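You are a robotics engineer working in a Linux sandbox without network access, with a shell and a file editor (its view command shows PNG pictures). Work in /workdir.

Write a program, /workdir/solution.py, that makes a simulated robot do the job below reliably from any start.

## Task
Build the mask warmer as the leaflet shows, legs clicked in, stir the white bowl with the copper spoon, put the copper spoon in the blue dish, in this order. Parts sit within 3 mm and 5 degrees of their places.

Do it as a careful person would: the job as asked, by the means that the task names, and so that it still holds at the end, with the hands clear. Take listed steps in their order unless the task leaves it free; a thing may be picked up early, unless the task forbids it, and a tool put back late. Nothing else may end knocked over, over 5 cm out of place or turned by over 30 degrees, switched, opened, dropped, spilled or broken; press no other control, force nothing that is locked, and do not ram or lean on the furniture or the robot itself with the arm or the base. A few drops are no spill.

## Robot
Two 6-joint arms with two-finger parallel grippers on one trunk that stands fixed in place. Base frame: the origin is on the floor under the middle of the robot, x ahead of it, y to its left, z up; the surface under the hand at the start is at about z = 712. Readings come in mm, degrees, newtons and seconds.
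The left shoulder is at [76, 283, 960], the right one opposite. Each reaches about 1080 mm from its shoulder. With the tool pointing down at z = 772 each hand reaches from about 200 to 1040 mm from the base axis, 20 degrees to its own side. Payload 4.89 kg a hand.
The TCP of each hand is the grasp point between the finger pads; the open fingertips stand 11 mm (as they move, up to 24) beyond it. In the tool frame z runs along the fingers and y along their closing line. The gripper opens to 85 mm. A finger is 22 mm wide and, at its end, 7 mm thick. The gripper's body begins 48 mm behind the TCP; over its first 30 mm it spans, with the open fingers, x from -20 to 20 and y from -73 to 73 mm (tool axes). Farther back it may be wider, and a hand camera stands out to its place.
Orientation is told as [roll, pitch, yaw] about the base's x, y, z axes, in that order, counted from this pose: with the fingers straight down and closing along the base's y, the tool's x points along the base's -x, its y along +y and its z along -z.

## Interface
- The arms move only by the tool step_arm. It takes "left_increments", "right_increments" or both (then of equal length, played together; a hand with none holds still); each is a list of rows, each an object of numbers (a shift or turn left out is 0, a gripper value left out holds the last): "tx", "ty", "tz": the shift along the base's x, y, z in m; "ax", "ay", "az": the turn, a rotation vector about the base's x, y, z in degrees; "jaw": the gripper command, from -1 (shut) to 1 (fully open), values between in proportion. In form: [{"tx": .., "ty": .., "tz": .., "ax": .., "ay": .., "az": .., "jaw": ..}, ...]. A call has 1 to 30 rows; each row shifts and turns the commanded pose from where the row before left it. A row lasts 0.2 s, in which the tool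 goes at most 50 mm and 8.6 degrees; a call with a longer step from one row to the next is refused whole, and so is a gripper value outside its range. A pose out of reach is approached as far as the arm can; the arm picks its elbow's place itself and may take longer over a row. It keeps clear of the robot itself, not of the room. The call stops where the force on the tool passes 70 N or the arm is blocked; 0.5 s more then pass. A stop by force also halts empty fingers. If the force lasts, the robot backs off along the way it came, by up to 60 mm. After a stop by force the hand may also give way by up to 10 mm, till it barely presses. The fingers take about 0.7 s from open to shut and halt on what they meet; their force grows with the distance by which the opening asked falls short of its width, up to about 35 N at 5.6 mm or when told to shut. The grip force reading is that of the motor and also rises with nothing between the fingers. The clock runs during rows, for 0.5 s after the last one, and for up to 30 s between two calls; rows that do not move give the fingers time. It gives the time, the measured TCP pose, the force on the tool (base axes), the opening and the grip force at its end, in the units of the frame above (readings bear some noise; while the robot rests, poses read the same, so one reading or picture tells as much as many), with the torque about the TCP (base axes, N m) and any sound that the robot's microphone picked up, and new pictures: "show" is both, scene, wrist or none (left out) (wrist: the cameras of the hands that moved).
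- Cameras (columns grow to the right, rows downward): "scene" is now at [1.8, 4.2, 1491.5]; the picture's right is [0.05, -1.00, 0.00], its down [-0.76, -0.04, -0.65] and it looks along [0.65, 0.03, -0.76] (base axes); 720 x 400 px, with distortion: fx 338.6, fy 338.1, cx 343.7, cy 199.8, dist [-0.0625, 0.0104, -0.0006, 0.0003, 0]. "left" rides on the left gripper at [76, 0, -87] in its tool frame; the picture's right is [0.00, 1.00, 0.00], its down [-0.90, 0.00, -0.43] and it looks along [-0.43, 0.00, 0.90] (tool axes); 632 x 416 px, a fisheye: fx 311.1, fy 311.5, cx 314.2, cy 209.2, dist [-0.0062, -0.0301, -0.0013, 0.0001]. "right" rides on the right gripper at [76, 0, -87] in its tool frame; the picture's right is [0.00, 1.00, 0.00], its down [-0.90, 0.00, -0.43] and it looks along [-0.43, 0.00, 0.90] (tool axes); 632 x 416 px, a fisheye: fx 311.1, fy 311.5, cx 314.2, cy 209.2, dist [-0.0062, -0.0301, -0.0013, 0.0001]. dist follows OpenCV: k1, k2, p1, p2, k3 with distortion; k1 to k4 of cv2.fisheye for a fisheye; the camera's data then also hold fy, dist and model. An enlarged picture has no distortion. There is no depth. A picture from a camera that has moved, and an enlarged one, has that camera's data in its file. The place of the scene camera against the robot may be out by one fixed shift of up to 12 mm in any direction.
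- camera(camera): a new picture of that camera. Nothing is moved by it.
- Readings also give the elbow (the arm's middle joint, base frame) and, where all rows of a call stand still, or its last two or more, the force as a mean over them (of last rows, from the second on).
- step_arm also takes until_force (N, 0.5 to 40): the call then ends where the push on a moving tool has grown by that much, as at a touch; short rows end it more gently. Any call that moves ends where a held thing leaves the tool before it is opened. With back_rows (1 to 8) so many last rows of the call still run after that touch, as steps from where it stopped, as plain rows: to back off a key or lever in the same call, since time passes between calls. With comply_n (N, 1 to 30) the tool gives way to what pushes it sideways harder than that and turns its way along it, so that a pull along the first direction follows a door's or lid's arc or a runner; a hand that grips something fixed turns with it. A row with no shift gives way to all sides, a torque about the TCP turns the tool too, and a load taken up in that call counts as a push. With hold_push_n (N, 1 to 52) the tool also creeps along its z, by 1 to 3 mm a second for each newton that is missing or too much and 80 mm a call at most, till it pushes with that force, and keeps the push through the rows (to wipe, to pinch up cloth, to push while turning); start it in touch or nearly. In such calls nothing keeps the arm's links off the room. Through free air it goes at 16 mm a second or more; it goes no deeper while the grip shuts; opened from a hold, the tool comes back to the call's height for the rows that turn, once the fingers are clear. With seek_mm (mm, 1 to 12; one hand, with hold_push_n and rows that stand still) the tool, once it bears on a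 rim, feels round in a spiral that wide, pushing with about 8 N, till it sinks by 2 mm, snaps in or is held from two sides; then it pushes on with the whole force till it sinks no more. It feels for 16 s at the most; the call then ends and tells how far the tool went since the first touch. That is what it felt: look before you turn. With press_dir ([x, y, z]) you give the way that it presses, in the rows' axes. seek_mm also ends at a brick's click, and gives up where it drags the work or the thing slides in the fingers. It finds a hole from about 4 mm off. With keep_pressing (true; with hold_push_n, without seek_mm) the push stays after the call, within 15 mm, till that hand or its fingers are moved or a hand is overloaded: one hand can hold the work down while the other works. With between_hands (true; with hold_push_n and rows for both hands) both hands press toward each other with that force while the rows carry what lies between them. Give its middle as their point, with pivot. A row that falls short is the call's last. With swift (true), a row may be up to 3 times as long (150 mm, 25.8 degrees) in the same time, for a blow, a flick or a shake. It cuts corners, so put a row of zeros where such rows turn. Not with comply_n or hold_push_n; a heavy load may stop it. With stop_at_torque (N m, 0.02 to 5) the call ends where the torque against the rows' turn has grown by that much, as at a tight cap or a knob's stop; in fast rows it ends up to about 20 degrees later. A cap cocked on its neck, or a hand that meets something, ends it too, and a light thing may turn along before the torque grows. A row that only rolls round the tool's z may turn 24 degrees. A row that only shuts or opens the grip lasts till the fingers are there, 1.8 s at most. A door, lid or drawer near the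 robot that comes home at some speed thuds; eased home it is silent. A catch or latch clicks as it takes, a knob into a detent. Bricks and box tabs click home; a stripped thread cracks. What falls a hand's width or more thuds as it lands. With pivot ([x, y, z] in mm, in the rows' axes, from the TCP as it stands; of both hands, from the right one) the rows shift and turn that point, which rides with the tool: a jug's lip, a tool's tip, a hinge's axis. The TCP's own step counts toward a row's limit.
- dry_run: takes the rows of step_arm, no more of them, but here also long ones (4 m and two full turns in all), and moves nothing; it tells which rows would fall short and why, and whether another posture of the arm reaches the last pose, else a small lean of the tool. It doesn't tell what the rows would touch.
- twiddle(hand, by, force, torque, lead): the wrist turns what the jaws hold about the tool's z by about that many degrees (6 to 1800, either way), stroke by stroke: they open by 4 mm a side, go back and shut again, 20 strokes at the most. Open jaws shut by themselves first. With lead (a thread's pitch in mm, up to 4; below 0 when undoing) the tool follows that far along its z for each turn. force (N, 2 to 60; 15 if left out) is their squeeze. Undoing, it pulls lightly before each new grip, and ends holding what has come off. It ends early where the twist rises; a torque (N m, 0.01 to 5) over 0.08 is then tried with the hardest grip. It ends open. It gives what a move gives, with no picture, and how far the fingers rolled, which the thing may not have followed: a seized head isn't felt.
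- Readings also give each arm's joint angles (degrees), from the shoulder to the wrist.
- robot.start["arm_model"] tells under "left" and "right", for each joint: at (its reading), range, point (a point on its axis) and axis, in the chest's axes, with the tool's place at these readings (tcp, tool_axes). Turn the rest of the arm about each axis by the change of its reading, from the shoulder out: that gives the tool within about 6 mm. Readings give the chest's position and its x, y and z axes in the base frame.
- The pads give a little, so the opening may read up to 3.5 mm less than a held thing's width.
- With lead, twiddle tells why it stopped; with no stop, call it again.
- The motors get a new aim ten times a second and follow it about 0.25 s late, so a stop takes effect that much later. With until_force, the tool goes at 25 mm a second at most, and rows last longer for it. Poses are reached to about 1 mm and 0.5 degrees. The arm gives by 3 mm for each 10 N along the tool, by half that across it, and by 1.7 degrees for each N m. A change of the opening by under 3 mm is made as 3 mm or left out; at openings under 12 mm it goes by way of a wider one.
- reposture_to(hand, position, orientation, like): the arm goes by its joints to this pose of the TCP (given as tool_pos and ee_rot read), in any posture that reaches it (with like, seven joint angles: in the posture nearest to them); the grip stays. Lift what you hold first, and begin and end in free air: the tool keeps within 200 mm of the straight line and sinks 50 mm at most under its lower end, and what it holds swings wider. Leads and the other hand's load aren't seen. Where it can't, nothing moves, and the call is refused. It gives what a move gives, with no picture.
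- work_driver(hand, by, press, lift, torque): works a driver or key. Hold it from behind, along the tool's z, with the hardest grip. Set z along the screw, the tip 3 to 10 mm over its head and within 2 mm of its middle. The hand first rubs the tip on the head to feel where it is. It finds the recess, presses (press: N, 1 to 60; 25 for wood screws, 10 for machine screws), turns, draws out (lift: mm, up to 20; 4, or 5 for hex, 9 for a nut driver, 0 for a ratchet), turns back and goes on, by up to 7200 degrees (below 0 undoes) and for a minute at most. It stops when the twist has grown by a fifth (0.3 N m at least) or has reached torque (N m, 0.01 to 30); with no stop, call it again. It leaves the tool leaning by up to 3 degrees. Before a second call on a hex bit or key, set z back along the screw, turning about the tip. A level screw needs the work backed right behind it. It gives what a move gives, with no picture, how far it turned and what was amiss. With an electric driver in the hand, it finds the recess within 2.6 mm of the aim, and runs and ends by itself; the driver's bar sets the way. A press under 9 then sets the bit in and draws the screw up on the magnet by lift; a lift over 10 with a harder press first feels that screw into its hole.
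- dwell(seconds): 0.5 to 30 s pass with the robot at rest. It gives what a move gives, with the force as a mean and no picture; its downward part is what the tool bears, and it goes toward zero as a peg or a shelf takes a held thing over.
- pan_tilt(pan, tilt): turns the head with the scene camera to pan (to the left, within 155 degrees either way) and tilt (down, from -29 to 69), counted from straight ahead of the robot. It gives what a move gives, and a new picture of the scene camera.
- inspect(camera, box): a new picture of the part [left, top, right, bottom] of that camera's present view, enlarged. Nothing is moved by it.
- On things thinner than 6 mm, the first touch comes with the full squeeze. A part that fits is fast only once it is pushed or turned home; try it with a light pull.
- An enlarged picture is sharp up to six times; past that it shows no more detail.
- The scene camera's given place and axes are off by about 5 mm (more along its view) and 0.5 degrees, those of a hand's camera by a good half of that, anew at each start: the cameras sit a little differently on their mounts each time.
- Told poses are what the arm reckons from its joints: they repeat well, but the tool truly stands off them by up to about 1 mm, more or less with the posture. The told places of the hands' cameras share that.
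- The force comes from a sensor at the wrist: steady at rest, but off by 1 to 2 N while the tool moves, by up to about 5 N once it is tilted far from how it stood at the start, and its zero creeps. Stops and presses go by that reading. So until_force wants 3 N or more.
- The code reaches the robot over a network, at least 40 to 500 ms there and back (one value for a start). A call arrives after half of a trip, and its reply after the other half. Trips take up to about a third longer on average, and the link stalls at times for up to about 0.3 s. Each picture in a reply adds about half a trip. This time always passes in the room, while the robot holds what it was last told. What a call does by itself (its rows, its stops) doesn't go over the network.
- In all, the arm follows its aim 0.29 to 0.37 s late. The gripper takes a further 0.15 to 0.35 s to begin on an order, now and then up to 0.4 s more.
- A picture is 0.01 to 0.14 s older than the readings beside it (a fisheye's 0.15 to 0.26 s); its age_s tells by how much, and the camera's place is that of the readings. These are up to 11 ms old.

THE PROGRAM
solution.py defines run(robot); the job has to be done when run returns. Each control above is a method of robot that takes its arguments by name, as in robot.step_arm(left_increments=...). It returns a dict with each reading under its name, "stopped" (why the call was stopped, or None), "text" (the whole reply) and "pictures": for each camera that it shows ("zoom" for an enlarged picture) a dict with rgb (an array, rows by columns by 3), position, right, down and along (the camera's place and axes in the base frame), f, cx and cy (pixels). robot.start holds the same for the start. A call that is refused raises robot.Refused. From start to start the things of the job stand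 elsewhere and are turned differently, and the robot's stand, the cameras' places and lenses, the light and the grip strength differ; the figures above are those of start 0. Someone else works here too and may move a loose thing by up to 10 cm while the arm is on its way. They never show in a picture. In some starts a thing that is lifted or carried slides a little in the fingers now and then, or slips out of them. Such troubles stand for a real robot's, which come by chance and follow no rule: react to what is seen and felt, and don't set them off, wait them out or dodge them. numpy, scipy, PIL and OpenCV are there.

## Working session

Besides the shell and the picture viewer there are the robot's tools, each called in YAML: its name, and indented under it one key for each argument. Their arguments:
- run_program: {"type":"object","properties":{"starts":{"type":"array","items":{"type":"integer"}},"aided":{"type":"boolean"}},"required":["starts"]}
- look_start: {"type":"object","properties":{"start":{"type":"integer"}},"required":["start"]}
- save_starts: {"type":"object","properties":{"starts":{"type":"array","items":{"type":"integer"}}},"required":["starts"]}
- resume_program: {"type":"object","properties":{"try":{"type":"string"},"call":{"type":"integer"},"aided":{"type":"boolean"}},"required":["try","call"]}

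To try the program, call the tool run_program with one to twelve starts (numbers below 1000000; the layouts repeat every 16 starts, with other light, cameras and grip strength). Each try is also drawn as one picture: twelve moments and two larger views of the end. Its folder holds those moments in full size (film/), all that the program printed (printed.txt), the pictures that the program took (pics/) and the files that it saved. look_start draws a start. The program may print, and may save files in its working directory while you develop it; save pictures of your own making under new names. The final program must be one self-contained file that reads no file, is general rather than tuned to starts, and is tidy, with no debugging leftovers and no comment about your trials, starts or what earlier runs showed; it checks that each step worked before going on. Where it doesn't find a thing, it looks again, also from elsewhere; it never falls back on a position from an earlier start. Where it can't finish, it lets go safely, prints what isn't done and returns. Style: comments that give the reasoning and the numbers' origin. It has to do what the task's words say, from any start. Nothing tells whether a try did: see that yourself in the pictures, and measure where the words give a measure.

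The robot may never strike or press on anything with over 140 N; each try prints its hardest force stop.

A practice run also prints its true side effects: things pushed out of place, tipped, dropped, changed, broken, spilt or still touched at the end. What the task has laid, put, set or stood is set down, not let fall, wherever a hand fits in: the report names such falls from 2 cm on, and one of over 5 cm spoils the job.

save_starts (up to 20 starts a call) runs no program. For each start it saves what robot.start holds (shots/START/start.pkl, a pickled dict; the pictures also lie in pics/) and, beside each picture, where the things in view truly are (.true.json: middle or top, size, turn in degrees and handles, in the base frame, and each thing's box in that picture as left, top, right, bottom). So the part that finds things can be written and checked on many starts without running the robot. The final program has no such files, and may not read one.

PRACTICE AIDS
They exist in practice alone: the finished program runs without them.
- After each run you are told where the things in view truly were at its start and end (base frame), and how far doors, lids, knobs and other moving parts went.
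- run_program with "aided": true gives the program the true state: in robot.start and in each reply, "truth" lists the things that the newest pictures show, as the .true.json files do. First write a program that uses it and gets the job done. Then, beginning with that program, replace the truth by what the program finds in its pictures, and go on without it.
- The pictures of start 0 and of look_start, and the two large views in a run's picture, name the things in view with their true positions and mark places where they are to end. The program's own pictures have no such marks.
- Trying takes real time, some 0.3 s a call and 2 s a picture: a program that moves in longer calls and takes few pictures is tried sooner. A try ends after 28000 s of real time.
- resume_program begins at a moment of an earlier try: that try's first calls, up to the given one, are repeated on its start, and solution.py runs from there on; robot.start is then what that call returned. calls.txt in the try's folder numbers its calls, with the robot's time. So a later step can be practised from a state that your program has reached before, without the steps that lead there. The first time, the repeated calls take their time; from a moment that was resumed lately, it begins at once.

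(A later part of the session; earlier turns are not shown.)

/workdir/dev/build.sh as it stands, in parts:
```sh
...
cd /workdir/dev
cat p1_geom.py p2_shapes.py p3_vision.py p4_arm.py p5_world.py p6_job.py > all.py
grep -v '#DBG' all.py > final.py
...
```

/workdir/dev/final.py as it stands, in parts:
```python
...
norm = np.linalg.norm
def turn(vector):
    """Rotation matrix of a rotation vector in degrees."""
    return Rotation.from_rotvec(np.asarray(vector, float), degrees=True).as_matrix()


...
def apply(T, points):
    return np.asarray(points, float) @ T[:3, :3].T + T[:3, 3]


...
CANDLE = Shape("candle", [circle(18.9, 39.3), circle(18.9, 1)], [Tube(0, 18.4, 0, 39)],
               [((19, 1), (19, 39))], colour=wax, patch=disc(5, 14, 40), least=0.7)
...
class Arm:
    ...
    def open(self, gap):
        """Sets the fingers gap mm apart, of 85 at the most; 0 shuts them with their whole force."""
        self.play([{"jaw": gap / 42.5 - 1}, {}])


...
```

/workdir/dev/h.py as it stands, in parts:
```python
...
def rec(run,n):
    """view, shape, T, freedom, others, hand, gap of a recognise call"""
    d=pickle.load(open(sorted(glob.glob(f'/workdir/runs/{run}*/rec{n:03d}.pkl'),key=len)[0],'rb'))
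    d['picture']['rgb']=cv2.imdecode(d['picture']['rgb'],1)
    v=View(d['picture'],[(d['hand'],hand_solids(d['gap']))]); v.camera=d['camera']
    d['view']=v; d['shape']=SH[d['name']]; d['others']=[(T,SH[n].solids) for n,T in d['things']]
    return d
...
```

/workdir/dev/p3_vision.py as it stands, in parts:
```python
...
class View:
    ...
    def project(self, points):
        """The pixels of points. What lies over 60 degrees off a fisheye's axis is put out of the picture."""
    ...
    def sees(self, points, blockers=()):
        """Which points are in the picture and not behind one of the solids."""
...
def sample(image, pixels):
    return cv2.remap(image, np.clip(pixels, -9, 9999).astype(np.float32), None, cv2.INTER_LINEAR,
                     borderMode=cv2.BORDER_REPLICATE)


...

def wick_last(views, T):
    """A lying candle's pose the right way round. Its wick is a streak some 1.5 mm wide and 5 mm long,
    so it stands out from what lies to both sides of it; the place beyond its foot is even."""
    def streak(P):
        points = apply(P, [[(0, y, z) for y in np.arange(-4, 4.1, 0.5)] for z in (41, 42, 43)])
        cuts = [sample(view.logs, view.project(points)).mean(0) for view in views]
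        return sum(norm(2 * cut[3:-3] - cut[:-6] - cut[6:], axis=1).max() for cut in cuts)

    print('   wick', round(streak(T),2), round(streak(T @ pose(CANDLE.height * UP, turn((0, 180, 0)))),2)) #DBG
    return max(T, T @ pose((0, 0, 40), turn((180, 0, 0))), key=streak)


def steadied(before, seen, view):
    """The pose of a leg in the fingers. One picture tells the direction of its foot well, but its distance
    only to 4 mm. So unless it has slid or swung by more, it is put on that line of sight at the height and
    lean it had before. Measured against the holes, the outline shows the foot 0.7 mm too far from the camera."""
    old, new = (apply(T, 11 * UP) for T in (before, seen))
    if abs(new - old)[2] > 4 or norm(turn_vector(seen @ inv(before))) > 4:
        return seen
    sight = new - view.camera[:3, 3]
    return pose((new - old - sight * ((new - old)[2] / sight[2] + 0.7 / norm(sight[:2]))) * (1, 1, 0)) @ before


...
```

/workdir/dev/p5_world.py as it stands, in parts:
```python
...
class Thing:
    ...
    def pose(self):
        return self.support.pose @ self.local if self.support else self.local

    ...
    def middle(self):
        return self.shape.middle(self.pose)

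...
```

View /tmp/a.png

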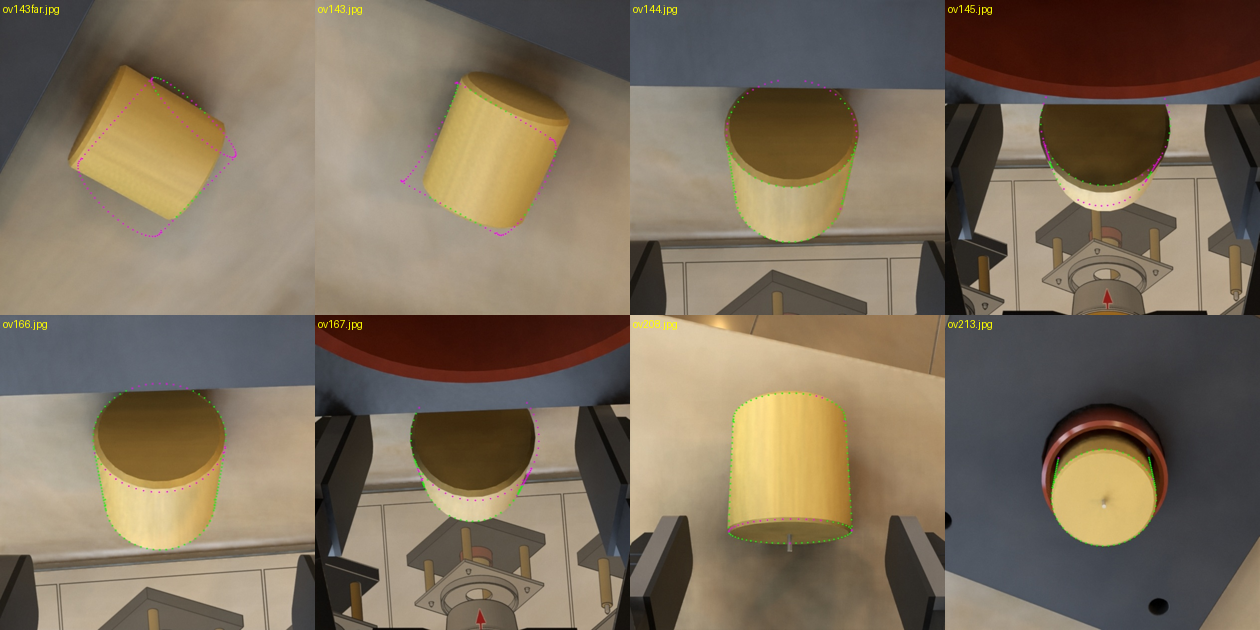

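```bash
cd /workdir/dev; python3 - <<'E'
s=open('p3_vision.py').read()
a=s.index("def wick_last("); b=s.index("def steadied(")
new='''def wick_last(views, T):
    """A lying candle's pose the right way round. Its wick, 1.5 mm wide and 5 mm long, stands out from what
    lies to both sides of it by over 0.2 in logarithms, and the even place beyond its foot by under 0.07.
    An end that is turned away from the camera tells nothing."""
    def evidence(P):
        points = apply(P, [[(0, y, z) for y in np.arange(-4, 4.1, 0.5)] for z in (41, 42, 43)])
        cuts = [sample(view.logs, view.project(points)).mean(0) for view in views
                if view.sees(points[1], [(P, CANDLE.solids)]).all()]
        print('   wick', [round(float(norm(2 * cut[3:-3] - cut[:-6] - cut[6:], axis=1).max()),2) for cut in cuts]) #DBG
        return sum(norm(2 * cut[3:-3] - cut[:-6] - cut[6:], axis=1).max() - 0.13 for cut in cuts)

    return max(T, T @ pose((0, 0, 40), turn((180, 0, 0))), key=evidence)


'''
open('p3_vision.py','w').write(s[:a]+new+s[b:])
E
cat > t45.py <<'E'
exec(open('h.py').read())
import re,io,contextlib
for run in ('074_start212','075_start212'):
    L=open(f'/workdir/runs/{run}/log.txt').read()
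    seen=set()
    for m in re.finditer(r'c(\d+)\] #(\d+) borne_out candle ok \(.*t(8|9)\d\.\d\).*ag=0\.[89]',L):
        if m.group(1) in seen: continue
        seen.add(m.group(1)); d=rec(run,int(m.group(2)))
        o=io.StringIO()
        with contextlib.redirect_stdout(o): T=wick_last([d['view']],d['F'])
        print(run[:3],m.group(2),CANDLE.middle(T).round(),'top toward',T[:2,2].round(1),' '.join(o.getvalue().split()))
E
python t45.py
```

```text
074 31 [653. 109. 732.] top toward [-0.7  0.7] wick [] wick [0.78]
074 35 [653. 110. 732.] top toward [-0.7  0.7] wick [] wick [1.21]
074 54 [816. 113. 732.] top toward [0.7 0.7] wick [] wick [1.48]
074 58 [816. 113. 732.] top toward [0.7 0.7] wick [0.04] wick []
074 65 [487.  51. 735.] top toward [ 0.9 -0.5] wick [0.06] wick []
074 76 [485.  51. 736.] top toward [ 0.9 -0.5] wick [] wick [0.03]
074 82 [486.  50. 734.] top toward [ 0.9 -0.5] wick [] wick [0.05]
074 136 [594. -12. 732.] top toward [-0.5 -0.9] wick [] wick [0.04]
074 144 [594. -12. 732.] top toward [-0.5 -0.9] wick [0.89] wick [0.03]
074 155 [485.  49. 735.] top toward [ 0.9 -0.5] wick [0.05] wick []
074 161 [484.  49. 734.] top toward [ 0.9 -0.5] wick [] wick [0.03]
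074 166 [484.  49. 734.] top toward [ 0.9 -0.5] wick [] wick [0.04]
075 38 [602. -15. 732.] top toward [-0.5 -0.9] wick [0.03] wick []
075 50 [603. -15. 732.] top toward [-0.5 -0.9] wick [0.04] wick [0.91]
075 66 [485.  49. 735.] top toward [ 0.9 -0.5] wick [0.07] wick []
075 74 [486.  48. 732.] top toward [ 0.9 -0.5] wick [0.02] wick []
075 97 [645. 119. 735.] top toward [-0.7  0.7] wick [0.95] wick []
075 108 [645. 118. 734.] top toward [-0.7  0.7] wick [1.16] wick []
075 134 [812. -49. 732.] top toward [ 0.7 -0.7] wick [0.04] wick []
075 139 [812. -49. 732.] top toward [ 0.7 -0.7] wick [0.06] wick []
075 148 [812. -49. 732.] top toward [ 0.7 -0.7] wick [0.05] wick []
075 158 [812. -48. 734.] top toward [ 0.7 -0.7] wick [0.06] wick []
075 170 [812. -49. 732.] top toward [ 0.7 -0.7] wick [0.08] wick []
075 177 [812. -49. 732.] top toward [ 0.7 -0.7] wick [0.03] wick []
075 188 [485.  47. 736.] top toward [ 0.9 -0.5] wick [0.04] wick []
075 197 [485.  46. 732.] top toward [ 0.9 -0.5] wick [0.02] wick []
```

```bash
cd /workdir/dev; ls -la; cat build.sh; grep -n "def wick_last" -A40 p3*.py
```

```text
total 47664
drwxr-xr-x  2 agent agent     4096 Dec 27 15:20 .
drwxr-xr-x 12 agent agent     4096 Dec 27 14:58 ..
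-rw-r--r--  1 agent agent    86062 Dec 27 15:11 all.py
-rw-r--r--  1 agent agent      863 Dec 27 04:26 ba.py
-rw-r--r--  1 agent agent     2192 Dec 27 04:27 ba2.py
-rw-r--r--  1 agent agent     3162 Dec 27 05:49 ba3.py
-rw-r--r--  1 agent agent     3177 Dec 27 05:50 ba4.py
-rw-r--r--  1 agent agent      539 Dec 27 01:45 blob.py
-rwxr-xr-x  1 agent agent      357 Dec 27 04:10 build.sh
-rw-r--r--  1 agent agent     4465 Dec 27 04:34 dbg.py
-rw-r--r--  1 agent agent     1274 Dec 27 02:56 e.py
-rw-r--r--  1 agent agent      885 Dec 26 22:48 e1.py
-rw-r--r--  1 agent agent     1647 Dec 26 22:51 e2.py
-rw-r--r--  1 agent agent     2566 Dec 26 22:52 e3.py
-rw-r--r--  1 agent agent     6712 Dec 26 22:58 e4.py
-rw-r--r--  1 agent agent     6801 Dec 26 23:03 e5.py
-rw-r--r--  1 agent agent      312 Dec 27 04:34 ed.py
-rw-r--r--  1 agent agent       97 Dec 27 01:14 ex.sh
-rw-r--r--  1 agent agent      365 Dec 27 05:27 fade.py
-rw-r--r--  1 agent agent    85072 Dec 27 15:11 final.py
-rw-r--r--  1 agent agent      602 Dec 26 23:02 fixes.pkl
-rw-r--r--  1 agent agent 47960891 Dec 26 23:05 geo.pkl
-rw-r--r--  1 agent agent     1399 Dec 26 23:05 geo.py
-rw-r--r--  1 agent agent     1889 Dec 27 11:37 h.py
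-rw-r--r--  1 agent agent     1224 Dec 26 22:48 kin.py
-rw-r--r--  1 agent agent     4471 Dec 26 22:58 layouts.json
-rwxr-xr-x  1 agent agent      337 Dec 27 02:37 lg.sh
-rw-r--r--  1 agent agent     4363 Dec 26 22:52 lib0.py
-rw-r--r--  1 agent agent     1456 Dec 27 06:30 mkstage.py
-rw-r--r--  1 agent agent      590 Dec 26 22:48 mont.py
-rw-r--r--  1 agent agent     1288 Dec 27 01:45 obs.py
-rw-r--r--  1 agent agent      493 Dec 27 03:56 ov.py
-rw-r--r--  1 agent agent     2581 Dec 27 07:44 p1_geom.py
-rw-r--r--  1 agent agent     8359 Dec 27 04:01 p2.bak
-rw-r--r--  1 agent agent    13710 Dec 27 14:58 p2_shapes.py
-rw-r--r--  1 agent agent    11113 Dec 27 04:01 p3.bak
-rw-r--r--  1 agent agent    15237 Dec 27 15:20 p3_vision.py
-rw-r--r--  1 agent agent     5545 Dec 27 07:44 p4_arm.py
-rw-r--r--  1 agent agent    11974 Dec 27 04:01 p5.bak
-rw-r--r--  1 agent agent    18620 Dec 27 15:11 p5_world.py
-rw-r--r--  1 agent agent    20164 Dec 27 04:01 p6.bak
-rw-r--r--  1 agent agent    30537 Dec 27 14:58 p6_job.py
-rw-r--r--  1 agent agent      712 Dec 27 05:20 probe2.py
-rw-r--r--  1 agent agent     1258 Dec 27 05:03 probe_stir.py
-rw-r--r--  1 agent agent      449 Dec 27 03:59 recs.py
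-rw-r--r--  1 agent agent      693 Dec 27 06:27 s1.py
-rw-r--r--  1 agent agent      708 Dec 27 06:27 s2.py
-rw-r--r--  1 agent agent      546 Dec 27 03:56 st.py
-rw-r--r--  1 agent agent     2688 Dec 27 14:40 stage.py
-rw-r--r--  1 agent agent     3170 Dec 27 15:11 stage2.py
-rwxr-xr-x  1 agent agent      244 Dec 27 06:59 sum.sh
-rw-r--r--  1 agent agent     1239 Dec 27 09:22 sv.py
-rw-r--r--  1 agent agent   130910 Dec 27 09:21 sv2.pkl
-rw-r--r--  1 agent agent     1346 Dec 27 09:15 sv2.py
-rw-r--r--  1 agent agent     1388 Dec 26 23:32 t1.py
-rw-r--r--  1 agent agent     1097 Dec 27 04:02 t10.py
-rw-r--r--  1 agent agent      697 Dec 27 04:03 t11.py
-rw-r--r--  1 agent agent      732 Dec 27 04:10 t12.py
-rw-r--r--  1 agent agent     1632 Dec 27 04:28 t13.py
-rw-r--r--  1 agent agent      655 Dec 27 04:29 t14.py
-rw-r--r--  1 agent agent     2087 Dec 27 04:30 t15.py
-rw-r--r--  1 agent agent     1069 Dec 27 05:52 t16.py
-rw-r--r--  1 agent agent     2428 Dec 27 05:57 t17.py
-rw-r--r--  1 agent agent      940 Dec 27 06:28 t18.py
-rw-r--r--  1 agent agent      984 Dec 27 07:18 t19.py
-rw-r--r--  1 agent agent     1009 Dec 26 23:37 t2.py
-rw-r--r--  1 agent agent      643 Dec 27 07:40 t20.py
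-rw-r--r--  1 agent agent     1382 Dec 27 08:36 t21.py
-rw-r--r--  1 agent agent     1248 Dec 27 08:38 t22.py
-rw-r--r--  1 agent agent      984 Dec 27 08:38 t23.py
-rw-r--r--  1 agent agent     1283 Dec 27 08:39 t24.py
-rw-r--r--  1 agent agent      710 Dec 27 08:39 t25.py
-rw-r--r--  1 agent agent     1128 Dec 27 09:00 t26.py
-rw-r--r--  1 agent agent     1656 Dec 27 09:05 t27.py
-rw-r--r--  1 agent agent      675 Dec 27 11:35 t28.py
-rw-r--r--  1 agent agent     1923 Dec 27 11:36 t29.py
-rw-r--r--  1 agent agent      929 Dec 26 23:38 t3.py
-rw-r--r--  1 agent agent     2106 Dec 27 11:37 t30.py
-rw-r--r--  1 agent agent     1063 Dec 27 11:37 t31.py
-rw-r--r--  1 agent agent      820 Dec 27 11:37 t32.py
-rw-r--r--  1 agent agent     1809 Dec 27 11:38 t33.py
-rw-r--r--  1 agent agent     2132 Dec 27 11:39 t34.py
-rw-r--r--  1 agent agent     1350 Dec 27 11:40 t35.py
-rw-r--r--  1 agent agent      658 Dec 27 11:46 t36.py
-rw-r--r--  1 agent agent      516 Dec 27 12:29 t37.py
-rw-r--r--  1 agent agent      678 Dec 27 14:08 t38.py
-rw-r--r--  1 agent agent      619 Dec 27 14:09 t39.py
-rw-r--r--  1 agent agent     1063 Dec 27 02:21 t4.py
-rw-r--r--  1 agent agent      894 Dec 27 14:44 t40.py
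-rw-r--r--  1 agent agent      896 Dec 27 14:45 t41.py
-rw-r--r--  1 agent agent     1145 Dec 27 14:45 t42.py
-rw-r--r--  1 agent agent      999 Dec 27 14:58 t43.py
-rw-r--r--  1 agent agent      895 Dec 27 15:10 t44.py
-rw-r--r--  1 agent agent      575 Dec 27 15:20 t45.py
-rw-r--r--  1 agent agent      506 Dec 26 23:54 t5.py
-rw-r--r--  1 agent agent     2200 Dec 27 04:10 t6.py
-rw-r--r--  1 agent agent      767 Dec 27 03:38 t7.py
-rw-r--r--  1 agent agent      568 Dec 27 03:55 t8.py
-rw-r--r--  1 agent agent      556 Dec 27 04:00 t9.py
-rw-r--r--  1 agent agent     1080 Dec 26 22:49 util.py
-rw-r--r--  1 agent agent     2882 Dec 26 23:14 vt.py
#!/bin/sh
cd /workdir/dev
cat p1_geom.py p2_shapes.py p3_vision.py p4_arm.py p5_world.py p6_job.py > all.py
grep -v '#DBG' all.py > final.py
if [ "$1" = final ]; then cp final.py ../solution.py; else cat all.py dbg.py $1 > ../solution.py; fi
python -c "import time;t=time.time();exec(open('/workdir/solution.py').read());print('ok',round(time.time()-t,1))"
210:def wick_last(views, T):
211-    """A lying candle's pose the right way round. Its wick, 1.5 mm wide and 5 mm long, stands out from what
212-    lies to both sides of it by over 0.2 in logarithms, and the even place beyond its foot by under 0.07.
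213-    An end that is turned away from the camera tells nothing."""
214-    def evidence(P):
215-        points = apply(P, [[(0, y, z) for y in np.arange(-4, 4.1, 0.5)] for z in (41, 42, 43)])
216-        cuts = [sample(view.logs, view.project(points)).mean(0) for view in views
217-                if view.sees(points[1], [(P, CANDLE.solids)]).all()]
218-        print('   wick', [round(float(norm(2 * cut[3:-3] - cut[:-6] - cut[6:], axis=1).max()),2) for cut in cuts]) #DBG
219-        return sum(norm(2 * cut[3:-3] - cut[:-6] - cut[6:], axis=1).max() - 0.13 for cut in cuts)
220-
221-    return max(T, T @ pose((0, 0, 40), turn((180, 0, 0))), key=evidence)
222-
223-
224-def steadied(before, seen, view):
225-    """The pose of a leg in the fingers. One picture tells the direction of its foot well, but its distance
226-    only to 4 mm. So unless it has slid or swung by more, it is put on that line of sight at the height and
227-    lean it had before. Measured against the holes, the outline shows the foot 0.7 mm too far from the camera."""
228-    old, new = (apply(T, 11 * UP) for T in (before, seen))
229-    if abs(new - old)[2] > 4 or norm(turn_vector(seen @ inv(before))) > 4:
230-        return seen
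231-    sight = new - view.camera[:3, 3]
232-    return pose((new - old - sight * ((new - old)[2] / sight[2] + 0.7 / norm(sight[:2]))) * (1, 1, 0)) @ before
233-
234-
235-def search(view, shape, centre, reach, cell, count=4):
236-    """The likeliest poses of a shape that stands at the height of centre, within reach of it.
237-    The picture is redrawn as a plan at each height where the shape has edges, and the edges of
238-    the plan are matched against the shape's, at every place and turn."""
239-    rim = int(norm(shape.halo[:, :2], axis=1).max(initial=shape.radius) / cell) + 2
240-    ticks = np.arange(-int(reach / cell) - rim, int(reach / cell) + rim + 1) * cell
241-    grid = np.stack([*np.meshgrid(ticks, ticks), np.zeros((len(ticks),) * 2)], -1) + centre
242-    rows = shape.edges[(shape.edges[:, 2] > 1.5)]
243-    levels = np.round(rows[:, 2] / 4)
244-    smooth = cv2.GaussianBlur(view.logs, (0, 0), max(0.3, 0.35 * cell / view.pixel(centre)))
245-    plans = {}
246-    for level in np.unique(levels):
247-        pixels = view.project(grid + rows[levels == level, 2].mean() * UP)
248-        dy, dx = np.gradient(sample(smooth, pixels), axis=(0, 1))
249-        # Directions as doubled angles, so that light-to-dark and dark-to-light count alike;
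250-        # the strength levels off, so that a faint whole outline beats a bright piece of one.
```

```bash
cd /workdir/dev; python - <<'E'
s=open('p3_vision.py').read()
old='''    """A lying candle's pose the right way round. Its wick, 1.5 mm wide and 5 mm long, stands out from what
    lies to both sides of it by over 0.2 in logarithms, and the even place beyond its foot by under 0.07.
    An end that is turned away from the camera tells nothing."""'''
new='''    """A lying candle's pose the right way round. Its wick, 1.5 mm wide and 5 mm long, stands out from what
    lies to both sides of it by 0.7 or more in logarithms, and the even place beyond its foot by under 0.1:
    so 0.13 parts them. An end that is turned away from the camera tells nothing."""'''
assert old in s
open('p3_vision.py','w').write(s.replace(old,new))
E
./build.sh stage2.py; cat stage2.py
```

```text
ok 0.4


def _run(robot):
    robot.start=dict(robot.start,pictures=dict(left=robot.camera(camera="left")["pictures"]["left"],scene=robot.camera(camera="scene")["pictures"]["scene"]))
    job=Job(robot); job.table=712.6; job.mount_error=np.array([-0.8, -0.1, -3.7,  0. , -0.1,  0. ]); job.calibrated=True
    items=[('base', [[0.7072, -0.707, 0.0, 731.9348], [0.707, 0.7072, 0.0, 30.6888], [0.0, 0.0, 1.0, 712.6], [0.0, 0.0, 0.0, 1.0]]), ('leg block', [[0.8342, -0.5514, 0.0, 810.0], [0.5514, 0.8342, 0.0, 335.0], [0.0, 0.0, 1.0, 712.6], [0.0, 0.0, 0.0, 1.0]]), ('dish', [[-0.7658, -0.6431, 0.0, 480.0], [0.6431, -0.7658, 0.0, -172.5], [0.0, 0.0, 1.0, 712.6], [0.0, 0.0, 0.0, 1.0]]), ('bowl', [[1.0, 0.0, 0.0, 610.0], [0.0, 1.0, 0.0, -104.0], [0.0, 0.0, 1.0, 712.6], [0.0, 0.0, 0.0, 1.0]]), ('plate', [[0.0394, -0.9992, 0.0, 907.5], [0.9992, 0.0394, 0.0, 152.5], [0.0, 0.0, 1.0, 712.6], [0.0, 0.0, 0.0, 1.0]]),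 ('candle', [[1.0, 0.0, 0.0, 458.0], [0.0, 1.0, 0.0, 32.0], [0.0, 0.0, 1.0, 712.6], [0.0, 0.0, 0.0, 1.0]]), ('spoon', [[-0.4847, 0.8747, 0.0, 605.0], [-0.8747, -0.4847, 0.0, 162.5], [0.0, 0.0, 1.0, 712.6], [0.0, 0.0, 0.0, 1.0]]), ('leg', [[0.8342, -0.5514, 0.0, 747.4323], [0.5514, 0.8342, 0.0, 293.6444], [0.0, 0.0, 1.0, 721.6], [0.0, 0.0, 0.0, 1.0]]), ('leg', [[0.8342, -0.5514, 0.0, 789.1441], [0.5514, 0.8342, 0.0, 321.2148], [0.0, 0.0, 1.0, 721.6], [0.0, 0.0, 0.0, 1.0]]), ('leg', [[0.8342, -0.5514, 0.0, 830.8559], [0.5514, 0.8342, 0.0, 348.7852], [0.0, 0.0, 1.0, 721.6], [0.0, 0.0, 0.0, 1.0]]), ('leg', [[0.8342, -0.5514, 0.0, 872.5677], [0.5514, 0.8342, 0.0, 376.3556], [0.0, 0.0, 1.0, 721.6], [0.0, 0.0, 0.0, 1.0]]), ('cup', [[0.9993, -0.0383, 0.0, 501.7984], [0.0383, 0.9993, 0.0, -40.5449], [0.0, 0.0, 1.0, 712.6], [0.0, 0.0, 0.0, 1.0]])]
    def get(shape): return [Thing(shape,pose(np.array(T)[:3,3],Rotation.from_matrix(np.array(T)[:3,:3]).as_matrix())) for a,T in items if a==shape.name]
    job.things=sum([get(s) for s in (BASE, BLOCK, DISH, BOWL, PLATE, CUP, CANDLE, SPOON, LEG)],[])
    base, block, dish, bowl, plate, cup, candle, spoon, *legs = job.things
    job.ground=[t.points[:,:2] for t in job.things]
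    for t,s in [(cup,base),(candle,cup),(plate,base),(bowl,plate)]:
        if apart(t.pose,s.pose)<8: t.put(t.pose,s)
    for t in legs: t.put(t.pose,base if apart(t.pose,base.pose)<80 else block)
    cup.put(flat(650,0,712.6),None); cup.doubtful=True; job.arm.open(85); steps=job.steps; job.steps=lambda: steps()[:3]
    global TRIES
    steps=job.steps()
    job.attempt(*steps[1])
    TRIES=3
    seat=Seat(cup, turns(0, 0, 4), 26)
    for off,aim in ((5,(680,-30)),(12,(680,90)),(4,(790,-30))):
        job.take(candle,seat)
        side=min((apply(base.pose,turn(k*90*UP)@(75+off,0,38)) for k in range(4)),key=lambda p:norm(p[:2]-aim))
        goal=job.arm.pose.copy(); goal=pose(side)@pose(R=candle.pose[:3,:3])@inv(candle.local)
        job.travel(goal); job.arm.open(62); candle.put(flat(*side[:2],job.table),None); candle.doubtful=True
        job.arm.move(raised(job.arm.pose,60),10)
        print('DROPPED',off)
        if not job.attempt(*steps[2]): break
    job.attempt("take the hand away", job.withdraw)
    print("end")
```

```bash
cd /workdir/dev; cat final.py | sed -n 1,420p
```

```text
"""Builds the mask warmer, stirs its bowl and lays the spoon in its dish, all with the left hand.

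The leaflet's order is: the cup into the base, the candle into the cup, the four legs into the base,
the plate onto the legs, the bowl into the plate's ring.

The head's camera tells roughly where things are. The hand's camera then measures each from close by,
by fitting its outline to the picture's edges: just before it is taken, while it is in the fingers, and
once it has been set down. The last millimetres down are always gone by feel. A step that goes wrong
raises Trouble and is begun again from what the cameras then show.

Lengths are in mm, angles in degrees and forces in N.
"""
import functools
import itertools

import cv2
import numpy as np
from scipy.ndimage import median_filter
from scipy.optimize import least_squares
from scipy.spatial import Delaunay, KDTree
from scipy.spatial.transform import Rotation


# ------------------------------------------------------------------ poses
# A pose is a 4x4 matrix, in the base frame unless it is said otherwise.

# The table's height as it is told; the fingertips measure it before anything is taken.
TABLE = 712.0
UP = np.array([0.0, 0.0, 1.0])
inv = np.linalg.inv
norm = np.linalg.norm


def turn(vector):
    """Rotation matrix of a rotation vector in degrees."""
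    return Rotation.from_rotvec(np.asarray(vector, float), degrees=True).as_matrix()


def turn_vector(R):
    return Rotation.from_matrix(R[:3, :3]).as_rotvec(degrees=True)


def pose(place=(0, 0, 0), R=np.eye(3)):
    T = np.eye(4)
    T[:3, :3], T[:3, 3] = R, place
    return T


def flat(x, y, z, yaw=0.0):
    """A level pose."""
    return pose((x, y, z), turn(yaw * UP))


def raised(T, height):
    return pose(height * UP) @ T


def nudged(T, d):
    """T shifted by d[:3] and turned about its own origin by d[3:] (degrees)."""
    return pose(T[:3, 3] + d[:3], turn(d[3:]) @ T[:3, :3])


def about(T, point, axis):
    """The nudge that turns T about an axis through a point."""
    return np.concatenate([np.cross(np.radians(axis), T[:3, 3] - point), axis])


def apply(T, points):
    return np.asarray(points, float) @ T[:3, :3].T + T[:3, 3]


def heading(vector):
    return np.degrees(np.arctan2(vector[1], vector[0]))


def tilt(T):
    """Angle between a part's own up and the vertical."""
    return np.degrees(np.arccos(np.clip(T[2, 2], -1, 1)))


def apart(A, B):
    """Level distance between two poses."""
    return norm(A[:2, 3] - B[:2, 3])


def wrap(angle, period=360):
    return (angle + period / 2) % period - period / 2


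# ------------------------------------------------------------------ shapes
# The parts are found by their edges, which hold up under any light. Each shape has its
# origin in the middle of its underside. The sizes were measured in enlarged pictures.

def line(*corners, step=3.0):
    """Points along a chain of corners, each with its direction."""
    rows = []
    for a, b in itertools.pairwise(np.array(corners, float)):
        count = max(1, round(norm(b - a) / step))
        share = (np.arange(count)[:, None] + 0.5) / count
        rows.append(np.hstack([a + share * (b - a), np.tile((b - a) / norm(b - a), (count, 1))]))
    return np.vstack(rows)


def circle(radius, z, x=0.0, y=0.0):
    """Points on a level circle, each with its direction."""
    a = np.linspace(0, 2 * np.pi, int(np.clip(3 * radius, 20, 90)), endpoint=False)
    c, s = np.cos(a), np.sin(a)
    return np.column_stack([x + radius * c, y + radius * s, z + 0 * a, -s, c, 0 * a])


def oblong(x, y, z, corner=0.0):
    """A rectangle of these half sizes with rounded corners."""
    angles = np.radians(np.linspace(0, 90, 5 if corner else 1))
    ring = [(sx * (x - corner) + corner * np.cos(a + k * np.pi / 2),
             sy * (y - corner) + corner * np.sin(a + k * np.pi / 2), z)
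            for k, (sx, sy) in enumerate([(1, 1), (-1, 1), (-1, -1), (1, -1)]) for a in angles]
    return line(*ring, ring[0])


class Box:
    """A solid between two corners."""

    def __init__(self, low, high):
        self.low, self.high = np.minimum(low, high), np.maximum(low, high)

    def crossed(self, start, way):
        """Which of the lines from start to start + way pass through it."""
        a, b = (self.low - start) / way, (self.high - start) / way
        enter, leave = np.minimum(a, b).max(1), np.maximum(a, b).min(1)
        return np.maximum(enter, 0) < np.minimum(leave, 1)

    def points(self):
        """Points on its faces, closer together than a leg is thick."""
        ticks = [np.linspace(a, b, int((b - a) / 9) + 2) for a, b in zip(self.low, self.high)]
        grid = np.stack(np.meshgrid(*ticks), -1).reshape(-1, 3)
        return grid[((grid == self.low) | (grid == self.high)).any(1)]


class Tube:
    """An upright tube, solid if its inner radius is 0."""

    def __init__(self, inner, outer, low, high):
        self.inner, self.outer, self.low, self.high = inner, outer, low, high

    def crossed(self, start, way):
        """Which of the lines from start to start + way pass through its wall."""
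        ends = np.clip((np.array([[self.low], [self.high]]) - start[:, 2]) / way[:, 2], 0, 1)
        first, last = ends.min(0), ends.max(0)
        nearest = -(start[:, :2] * way[:, :2]).sum(1) / (way[:, :2] ** 2).sum(1)
        radii = [norm(start[:, :2] + t[:, None] * way[:, :2], axis=1)
                 for t in (first, last, np.clip(nearest, first, last))]
        return (first < last) & (radii[2] < self.outer) & (np.maximum(*radii[:2]) >= self.inner)

    def points(self):
        """Points on its two rims."""
        return np.vstack([circle(self.outer, z)[:, :3] for z in (self.low, self.high)])


class Shape:
    """edges: points with directions. solids: what hides edges. walls: round walls, whose outline
    depends on the viewpoint, as (radius, z) below and above. period: the turn after which it
    looks the same (0 if round). colour: a test that should hold at the points of patch, and not
    at those of halo. least: the share of its edges that shows under any light."""

    def __init__(self, name, edges, solids=(), walls=(), period=0, colour=None, patch=None, halo=(), least=0.6):
        self.name, self.edges = name, np.vstack(edges)
        self.solids, self.walls, self.period, self.least = solids, walls, period, least
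        self.colour, self.patch, self.halo = colour, patch, np.reshape(halo, (-1, 3))
        self.radius = norm(self.edges[:, :2], axis=1).max()
        self.points = np.vstack([self.edges[::3, :3], *(solid.points() for solid in solids)])
        self.height = self.points[:, 2].max()
        self.size = norm(self.points - self.height / 2 * UP, axis=1).max()

    def middle(self, T):
        return apply(T, self.height / 2 * UP)

    def outline(self, T, eye):
        """The edges as seen from the point eye, in the shape's own frame."""
        eye = apply(inv(T), eye)
        rows = [self.edges]
        for (r0, z0), (r1, z1) in self.walls:
            slope = (r1 - r0) / (z1 - z0)
            reach = (r0 + slope * (eye[2] - z0)) / max(norm(eye[:2]), 1e-6)
            if abs(reach) < 1:
                for side in (-1, 1):
                    a = np.arctan2(eye[1], eye[0]) + side * np.arccos(reach)
                    out = np.array([np.cos(a), np.sin(a), 0])
                    rows.append(line(r0 * out + z0 * UP, r1 * out + z1 * UP, step=2.0))
        return np.vstack(rows)


class Bowl(Shape):
    def outline(self, T, eye):
        """Its oil stays level. White on white shows no edge, so its lip counts only where the
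        ground lies behind it, and the shoulder inside its lip only where the oil does."""
        eye = apply(inv(T), eye)
        lip, shoulder, oil, foot = circle(61.4, 63.2), circle(52.8, 56.3), circle(48.8, OIL), circle(50.3, 2.3)
        oil[:, 2] -= oil[:, :2] @ T[2, :2]

        def before(ring, other):
            share = (other[0, 2] - eye[2]) / (ring[0, 2] - eye[2])
            return norm(eye[:2] + share * (ring[:, :2] - eye[:2]), axis=1) < other[0, 0]

        return np.vstack([lip[~before(lip, foot)], shoulder[before(shoulder, circle(48, OIL))], oil, foot])


def disc(inner, outer, z):
    """Points on a level ring between two radii."""
    return np.vstack([circle(r, z)[::3, :3] for r in np.linspace(inner, outer, 3)])


def stripes(a, b, *sides):
    """Points from a to b, set off along y by each of the sides."""
    return np.vstack([line(a, b)[:, :3] + (0, side, 0) for side in sides])


# Colours are told against the table around the thing, which takes the light's own colour out:
# how much lighter, redder (red over green) and yellower (green over blue), in logarithms.
# The limits are wide, since colour only has to tell apart things whose outlines are alike.
def glass_red(light, red, yellow):
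    return (light < -0.2) & (red > 0.26)


def wax(light, red, yellow):
    return (light > 0.02) & (red < 0.09) & (yellow - red > 0.08)


def golden(light, red, yellow):
    return yellow > 0.3


def blue(light, red, yellow):
    return red + yellow < -0.3


def slate(light, red, yellow):
    return (light < -0.1) & (red + yellow < -0.15)


def walnut(light, red, yellow):
    return (light < -0.2) & (red > 0)


def copper(light, red, yellow):
    return red > 0.11


# The legs' holes in the base and the plate, and those in the block. Solids are a little smaller
# than the parts, so that they don't hide the parts' own edges.
SOCKETS = [(x, y) for x in (-52, 52) for y in (-52, 52)]
SLOTS = [(x, 0) for x in (-75, -25, 25, 75)]
BASE = Shape("base", [oblong(75, 75, 20), circle(25, 20)] + [circle(4.5, 20, *s) for s in SOCKETS],
             [Box((-74, -74, 0), (74, 74, 19.5))], period=90,
             colour=slate, patch=disc(35, 65, 20))
BLOCK = Shape("leg block", [oblong(100, 25, 20), oblong(100, 25, 2)], [Box((-99.5, -24.5, 0), (99.5, 24.5, 19.5))],
              period=180, colour=walnut, patch=oblong(92, 18, 20)[::2, :3], least=0.5)
CUP = Shape("cup", [circle(24, 30), circle(21, 30), circle(24, 0)], [Tube(21.5, 23.5, 0, 29.5)],
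            [((24, 0), (24, 30))], colour=glass_red, patch=disc(17, 22, 30), least=0.7)
CANDLE = Shape("candle", [circle(18.9, 39.3), circle(18.9, 1)], [Tube(0, 18.4, 0, 39)],
               [((19, 1), (19, 39))], colour=wax, patch=disc(5, 14, 40), least=0.7)
LEG = Shape("leg", [circle(7, 11), circle(7, 76.8), circle(3, 77.5), circle(1.2, 89.5)[::2]],
            [Tube(0, 3.5, 0, 11), Tube(0, 6.7, 11, 76.8), Tube(0, 2.7, 77, 85.8)],
            [((7, 11), (7, 76.8)), ((3, 77), (3, 85.8)), ((3, 85.8), (1.2, 89.5))], colour=golden, least=0.56,
            patch=stripes((0, 0, 15), (0, 0, 73), -3, 3), halo=stripes((0, 0, 15), (0, 0, 73), -14, 14))
PLATE = Shape("plate", [oblong(70, 70, 5), circle(20, 5), circle(55.5, 18.5), circle(53.5, 16)]
              + [circle(4, 5, *s) for s in SOCKETS],
              [Box((-69, -69, 0), (69, 69, 4.5)), Tube(54.5, 57.5, 5, 17.5)], period=90, least=0.55)
# The oil's surface, over the bowl's underside.
OIL = 23.3
BOWL = Bowl("bowl", [circle(61.4, 63.2), circle(48.8, OIL), circle(50.3, 0)],
            [Tube(0, 49.5, 1, 20), Tube(51, 53, 20, 40), Tube(53.2, 56, 40, 56), Tube(57, 60.5, 59.5, 62)],
            colour=golden, patch=disc(30, 44, OIL), least=0.55)
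DISH = Shape("dish", [oblong(107.5, 37, 13, 22)], [Box((-100, -30, 0), (100, 30, 3))], period=180,
             colour=blue, patch=oblong(102, 31, 12, 18)[::2, :3], halo=oblong(113, 43, 12, 26)[::2, :3])
# One side of the spoon, from the end of its handle to the tip of its bowl: x, half width, z.
SPOON_SIDE = np.array([
    (-87.5, 0, 2.3), (-86, 3, 2.3), (-83, 5.7, 2.3), (-78, 6.3, 2.8), (-64, 5.9, 5.4), (-44, 4.9, 9), (-24, 3.7, 12.6),
    (-4, 2.8, 15.5), (16, 2.3, 15.5), (26, 2.3, 11.3), (35, 2.8, 8.4), (37.4, 8, 8.8), (43.5, 13.3, 9), (52.4, 16.2, 9),
    (62, 16.5, 9), (73, 14, 8.6), (82, 8.8, 8.5), (86, 4, 8.5), (87.5, 0, 8.3)])
SPOON = Shape("spoon", [line(*SPOON_SIDE), line(*SPOON_SIDE * (1, -1, 1))], period=360, colour=copper, least=0.52,
              patch=np.vstack([stripes((-75, 0, 4), (0, 0, 15), 0), disc(4, 11, 6) + (60, 0, 0)]),
              halo=np.vstack([stripes((-75, 0, 4), (20, 0, 10), -15, 15), stripes((45, 0, 8), (75, 0, 8), -26, 26)]))

# These two hide what they stand on, and they sag in the fingers, which can take them only by a side.
BROAD = (PLATE, BOWL)
# A leg that has fallen lies on its side, and the spoon may lie face down, on its neck and its tip.
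ON_ITS_SIDE = pose((-44, 0, 7), turn((0, 90, 0)))
FACE_DOWN = pose((0, 0, 17.5), turn((0, 6.5, 0)) @ turn((180, 0, 0)))
LYING_LEG = Shape("lying leg", [oblong(33, 7, 7)], period=180, colour=golden,
                  patch=apply(ON_ITS_SIDE, LEG.patch), halo=stripes((-27, 0, 7), (27, 0, 7), -14, 14))
# Dropped in the bowl, it lies from the far wall over the near lip, at about 30 degrees.
PROPPED = pose((0, 0, 40), turn((0, 30, 0)))
PROPPED_SPOON = Shape("propped spoon", [line(*apply(PROPPED, SPOON_SIDE * (1, side, 1))) for side in (-1, 1)],
                      period=360, colour=copper, patch=apply(PROPPED, SPOON.patch))


def tipped(shape, angle):
    """The pose of a round part that is tipped about its floor's rim, with its top's middle over the origin."""
    return pose(np.sin(np.radians(angle)) * np.array([-shape.height, 0, shape.radius]), turn((0, angle, 0)))


def tipped_outline(shape, angle):
    """What shows of it from above: its top, its two sides and the raised half of its floor."""
    T, r, h = tipped(shape, angle), shape.radius, shape.height
    top, floor = circle(r, h)[:, :3], circle(r, 0)[:, :3]
    chains = top, floor[floor[:, 0] < 0], [(0, r, 0), (0, r, h)], [(0, -r, 0), (0, -r, h)]
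    return Shape(f"tipped {shape.name}", [line(*apply(T, chain)) for chain in chains], period=360,
                 colour=shape.colour, patch=apply(T, shape.patch - h / 2 * UP))


# Where a part may come to rest: the outline to search for, the part's poses in that outline's
# frame, and heights over the table. The base and the block are 20 mm high, their holes end at
# 9 mm, and what lies on the legs is at about 95 mm. Falling on the base's edge, the taller candle
# topples, and the cup stays leaning: by 25 degrees for its floor to reach up, by 60 before it goes over.
LANDINGS = {CUP: [(CUP, [pose()], (0, 10, 20)),
                  (tipped_outline(CUP, 42), [tipped(CUP, angle) for angle in (30, 42, 54)], (0,))],
            CANDLE: [(CANDLE, [pose()], (0, 20)), (tipped_outline(CANDLE, 90), [tipped(CANDLE, 90)], (0, 20))],
            LEG: [(LYING_LEG, [ON_ITS_SIDE], (0, 10, 20)), (LEG, [pose()], (9,))],
            PLATE: [(PLATE, [pose()], (0, 95))], BOWL: [(BOWL, [pose()], (0, 95))],
            SPOON: [(SPOON, [pose(), FACE_DOWN], (0, 20)), (PROPPED_SPOON, [PROPPED, PROPPED @ FACE_DOWN], (95,))]}
# The room that the finished warmer takes up over its base, with 5 mm to spare.
WARMER = [Box((-75, -75, 0), (75, 75, 96)), Tube(0, 66, 0, 160)]
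# A leg in the block tips at a touch, so the hand keeps 4 mm from it, right up to over its pin.
AROUND_LEG = [Tube(0, 11, 11, 98)]


def landings(shape):
    """What the robot doesn't lift can only stand on the table."""
    return LANDINGS.get(shape, [(shape, [pose()], (0,))])


def fingertip(gap):
    """How far the fingertips stand beyond the TCP: the linkage swings them on an arc."""
    return np.interp(gap, [0, 14, 25, 37, 48, 60, 85], [23.9, 24.4, 24.0, 22.8, 21.2, 18.8, 11.1])


def hand_solids(gap):
    """The gripper in the tool frame, a little oversize, for masking it in its camera's pictures."""
    tip, half = fingertip(gap), gap / 2
    solids = [Box((-40, -48, -260), (40, 48, -62))]
    for s in (-1, 1):
        solids += [Box((-13, s * (half - 0.7), tip - 40), (13, s * (half + 10), tip + 2)),
                   Box((-11, s * half, tip - 40), (11, s * (half + 17), tip - 5)),
                   Box((-21, s * (half - 1), tip - 60), (21, s * (half + 24), tip - 38)),
                   Box((-21, s * 5, -85), (21, s * (67 + gap / 9), tip - 56))]
    return solids


@functools.cache
def hand_points(gap):
    """Points all over the gripper and the housing of its camera, in the tool frame."""
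    return np.vstack([box.points() for box in [*hand_solids(gap), Box((45, -24, -125), (102, 24, -70))]])


# ------------------------------------------------------------------ pictures

class View:
    """A picture with its camera. blockers: (pose, solids) of what rides with that camera."""

    def __init__(self, picture, blockers=()):
        self.picture, self.blockers = picture, list(blockers)
        axes = np.column_stack([picture[k] for k in ("right", "down", "along")])
        self.camera = pose(picture["position"], axes)

    def logs(self):
        """In logarithms an edge is as strong in shade as in the sun; the 20 keeps the grain down."""
        return np.log(cv2.GaussianBlur(np.float32(self.picture["rgb"]), (0, 0), 0.8) + 20)

    def project(self, points):
        """The pixels of points. What lies over 60 degrees off a fisheye's axis is put out of the picture."""
        c = self.picture
        x, y, z = np.moveaxis(apply(inv(self.camera), points), -1, 0)
        if c.get("model") == "fisheye":
            r = np.hypot(x, y) + 1e-9
            a = np.arctan2(r, z)
            scale = np.where(a < 1.05, a * np.polyval([*c["dist"][::-1], 1], a * a), 9) / r
        else:
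            scale = 1 / np.maximum(z, 1e-3)
            if c.get("model") == "radial":
                # Only for aiming enlargements, so the tiny tangential terms are left out.
                scale = scale * np.polyval([c["dist"][1], c["dist"][0], 1], (x * x + y * y) * scale ** 2)
        return np.stack([c["f"] * x * scale + c["cx"], c.get("fy", c["f"]) * y * scale + c["cy"]], -1)

    def inside(self, pixels, border=3):
        return ((pixels >= border) & (pixels < np.array(self.picture["rgb"].shape[1::-1]) - border)).all(-1)

    def sees(self, points, blockers=()):
        """Which points are in the picture and not behind one of the solids."""
        eye = self.camera[:3, 3]
        seen = self.inside(self.project(points))
        starts = points + 0.8 * (eye - points) / norm(eye - points, axis=1, keepdims=True)
        for T, solids in [*self.blockers, *blockers]:
            start = apply(inv(T), starts)
            way = apply(inv(T), eye) - start + 1e-7
            for solid in solids:
                seen &= ~solid.crossed(start, way)
        return seen

    def pixel(self, point):
        """The size of a pixel at that point, in mm."""
        return norm(point - self.camera[:3, 3]) / self.picture["f"]

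    def tints(self):
        """Each pixel's lightness, redness and yellowness against the median of the 30 cm around it."""
        cell = max(4.0, 20 * self.picture["f"] / (self.camera[2, 3] - TABLE))
        coarse = cv2.resize(self.logs, None, fx=1 / cell, fy=1 / cell, interpolation=cv2.INTER_AREA)
        around = cv2.resize(median_filter(coarse, (15, 15, 1)), self.logs.shape[1::-1])
        return (self.logs - around) @ np.float32([[1 / 3, 1, 0], [1 / 3, -1, 1], [1 / 3, 0, -1]])

    def tinted(self, colour, points):
        """Which of these points (rows by columns of them) pass that colour test."""
        pixels = self.project(points)
        return colour(*np.moveaxis(sample(self.tints, pixels), -1, 0)) & self.inside(pixels)


def stitched(tiles):
    """One picture from enlargements that share their camera's place and axes."""
    f = tiles[0]["f"]
```

resume_program:
  try: "069_start212"
  call: 38

```text
start 212: the program ran to its end; ended at 472 s after 129 calls; force stops 0; side effects: none; picture: runs/076_start212/film.png
truly, at the start (base frame, mm): red candle cup middle [501.0, -40.0, 727.0], turned -76.0 degrees; beeswax candle middle [463.0, 25.0, 732.0], turned 66.0 degrees; warming plate middle [920.0, 146.0, 721.0], turned -4.0 degrees; white bowl middle [621.0, -111.0, 744.0], turned 25.0 degrees; brass leg middle [885.0, 370.0, 765.0], turned -57.0 degrees; brass leg middle [843.0, 343.0, 765.0], turned -57.0 degrees; brass leg middle [801.0, 316.0, 765.0], turned -57.0 degrees; brass leg middle [759.0, 289.0, 765.0], turned -57.0 degrees; copper spoon middle [611.0, 160.0, 720.0], turned -120.0 degrees; blue dish top [490.0, -185.0, 715.0], turned -42.0 degrees; blue dish middle [490.0, -185.0, 719.0], turned -42.0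 degrees; wrapped shea bar middle [411.0, -298.0, 722.0], turned -127.0 degrees; flat oil bottle middle [477.0, -354.0, 721.0], turned -55.0 degrees; honey tin middle [347.0, -241.0, 722.0], turned -135.0 degrees; leg block middle [822.0, 329.0, 722.0], turned -147.0 degrees
truly, at the end (base frame, mm): red candle cup middle [732.0, 31.0, 734.0], turned 13.0 degrees; beeswax candle middle [611.0, -31.0, 731.0], turned -16.0 degrees; warming plate middle [920.0, 146.0, 721.0], turned -4.0 degrees; white bowl middle [621.0, -111.0, 744.0], turned 25.0 degrees; brass leg middle [885.0, 370.0, 765.0], turned -57.0 degrees; brass leg middle [843.0, 343.0, 765.0], turned -57.0 degrees; brass leg middle [801.0, 316.0, 765.0], turned -57.0 degrees; brass leg middle [759.0, 289.0, 765.0], turned -57.0 degrees; copper spoon middle [611.0, 160.0, 720.0], turned -120.0 degrees; blue dish top [490.0, -185.0, 715.0], turned -42.0 degrees; pink gift box left side middle [303.0, -569.0, 713.0], turned to 0.0 degrees (shut 90.0, open 0.0); second window handle middle [767.0, -617.0, 1077.0], turned to 0.0 degrees (shut 0.0, open 90.0); pink gift box left back ear middle [235.0, -636.0, 713.0], turned to 0.0 degrees (shut 90.0, open 0.0)
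truly, parts that move: pink gift box left side turns from 90 (shut) to 0 (open) degrees: 0 at the start, 0 to 0 on the way, 0 at the end; second window handle turns from 0 (shut) to 90 (open) degrees: 0 at the start, 0 to 0 on the way, 0 at the end; pink gift box left back ear turns from 90 (shut) to 0 (open) degrees: 0 at the start, 0 to 0 on the way, 0 at the end; pink gift box inner wall turns from 90 (shut) to 0 (open) degrees: 0 at the start, 0 to 0 on the way, 0 at the end
cpu 135 ['[288s c75] there is no room to take the candle', '[370s c101] there is no room to take the candle', '[453s c127] there is no room to take the candle'] | end
```

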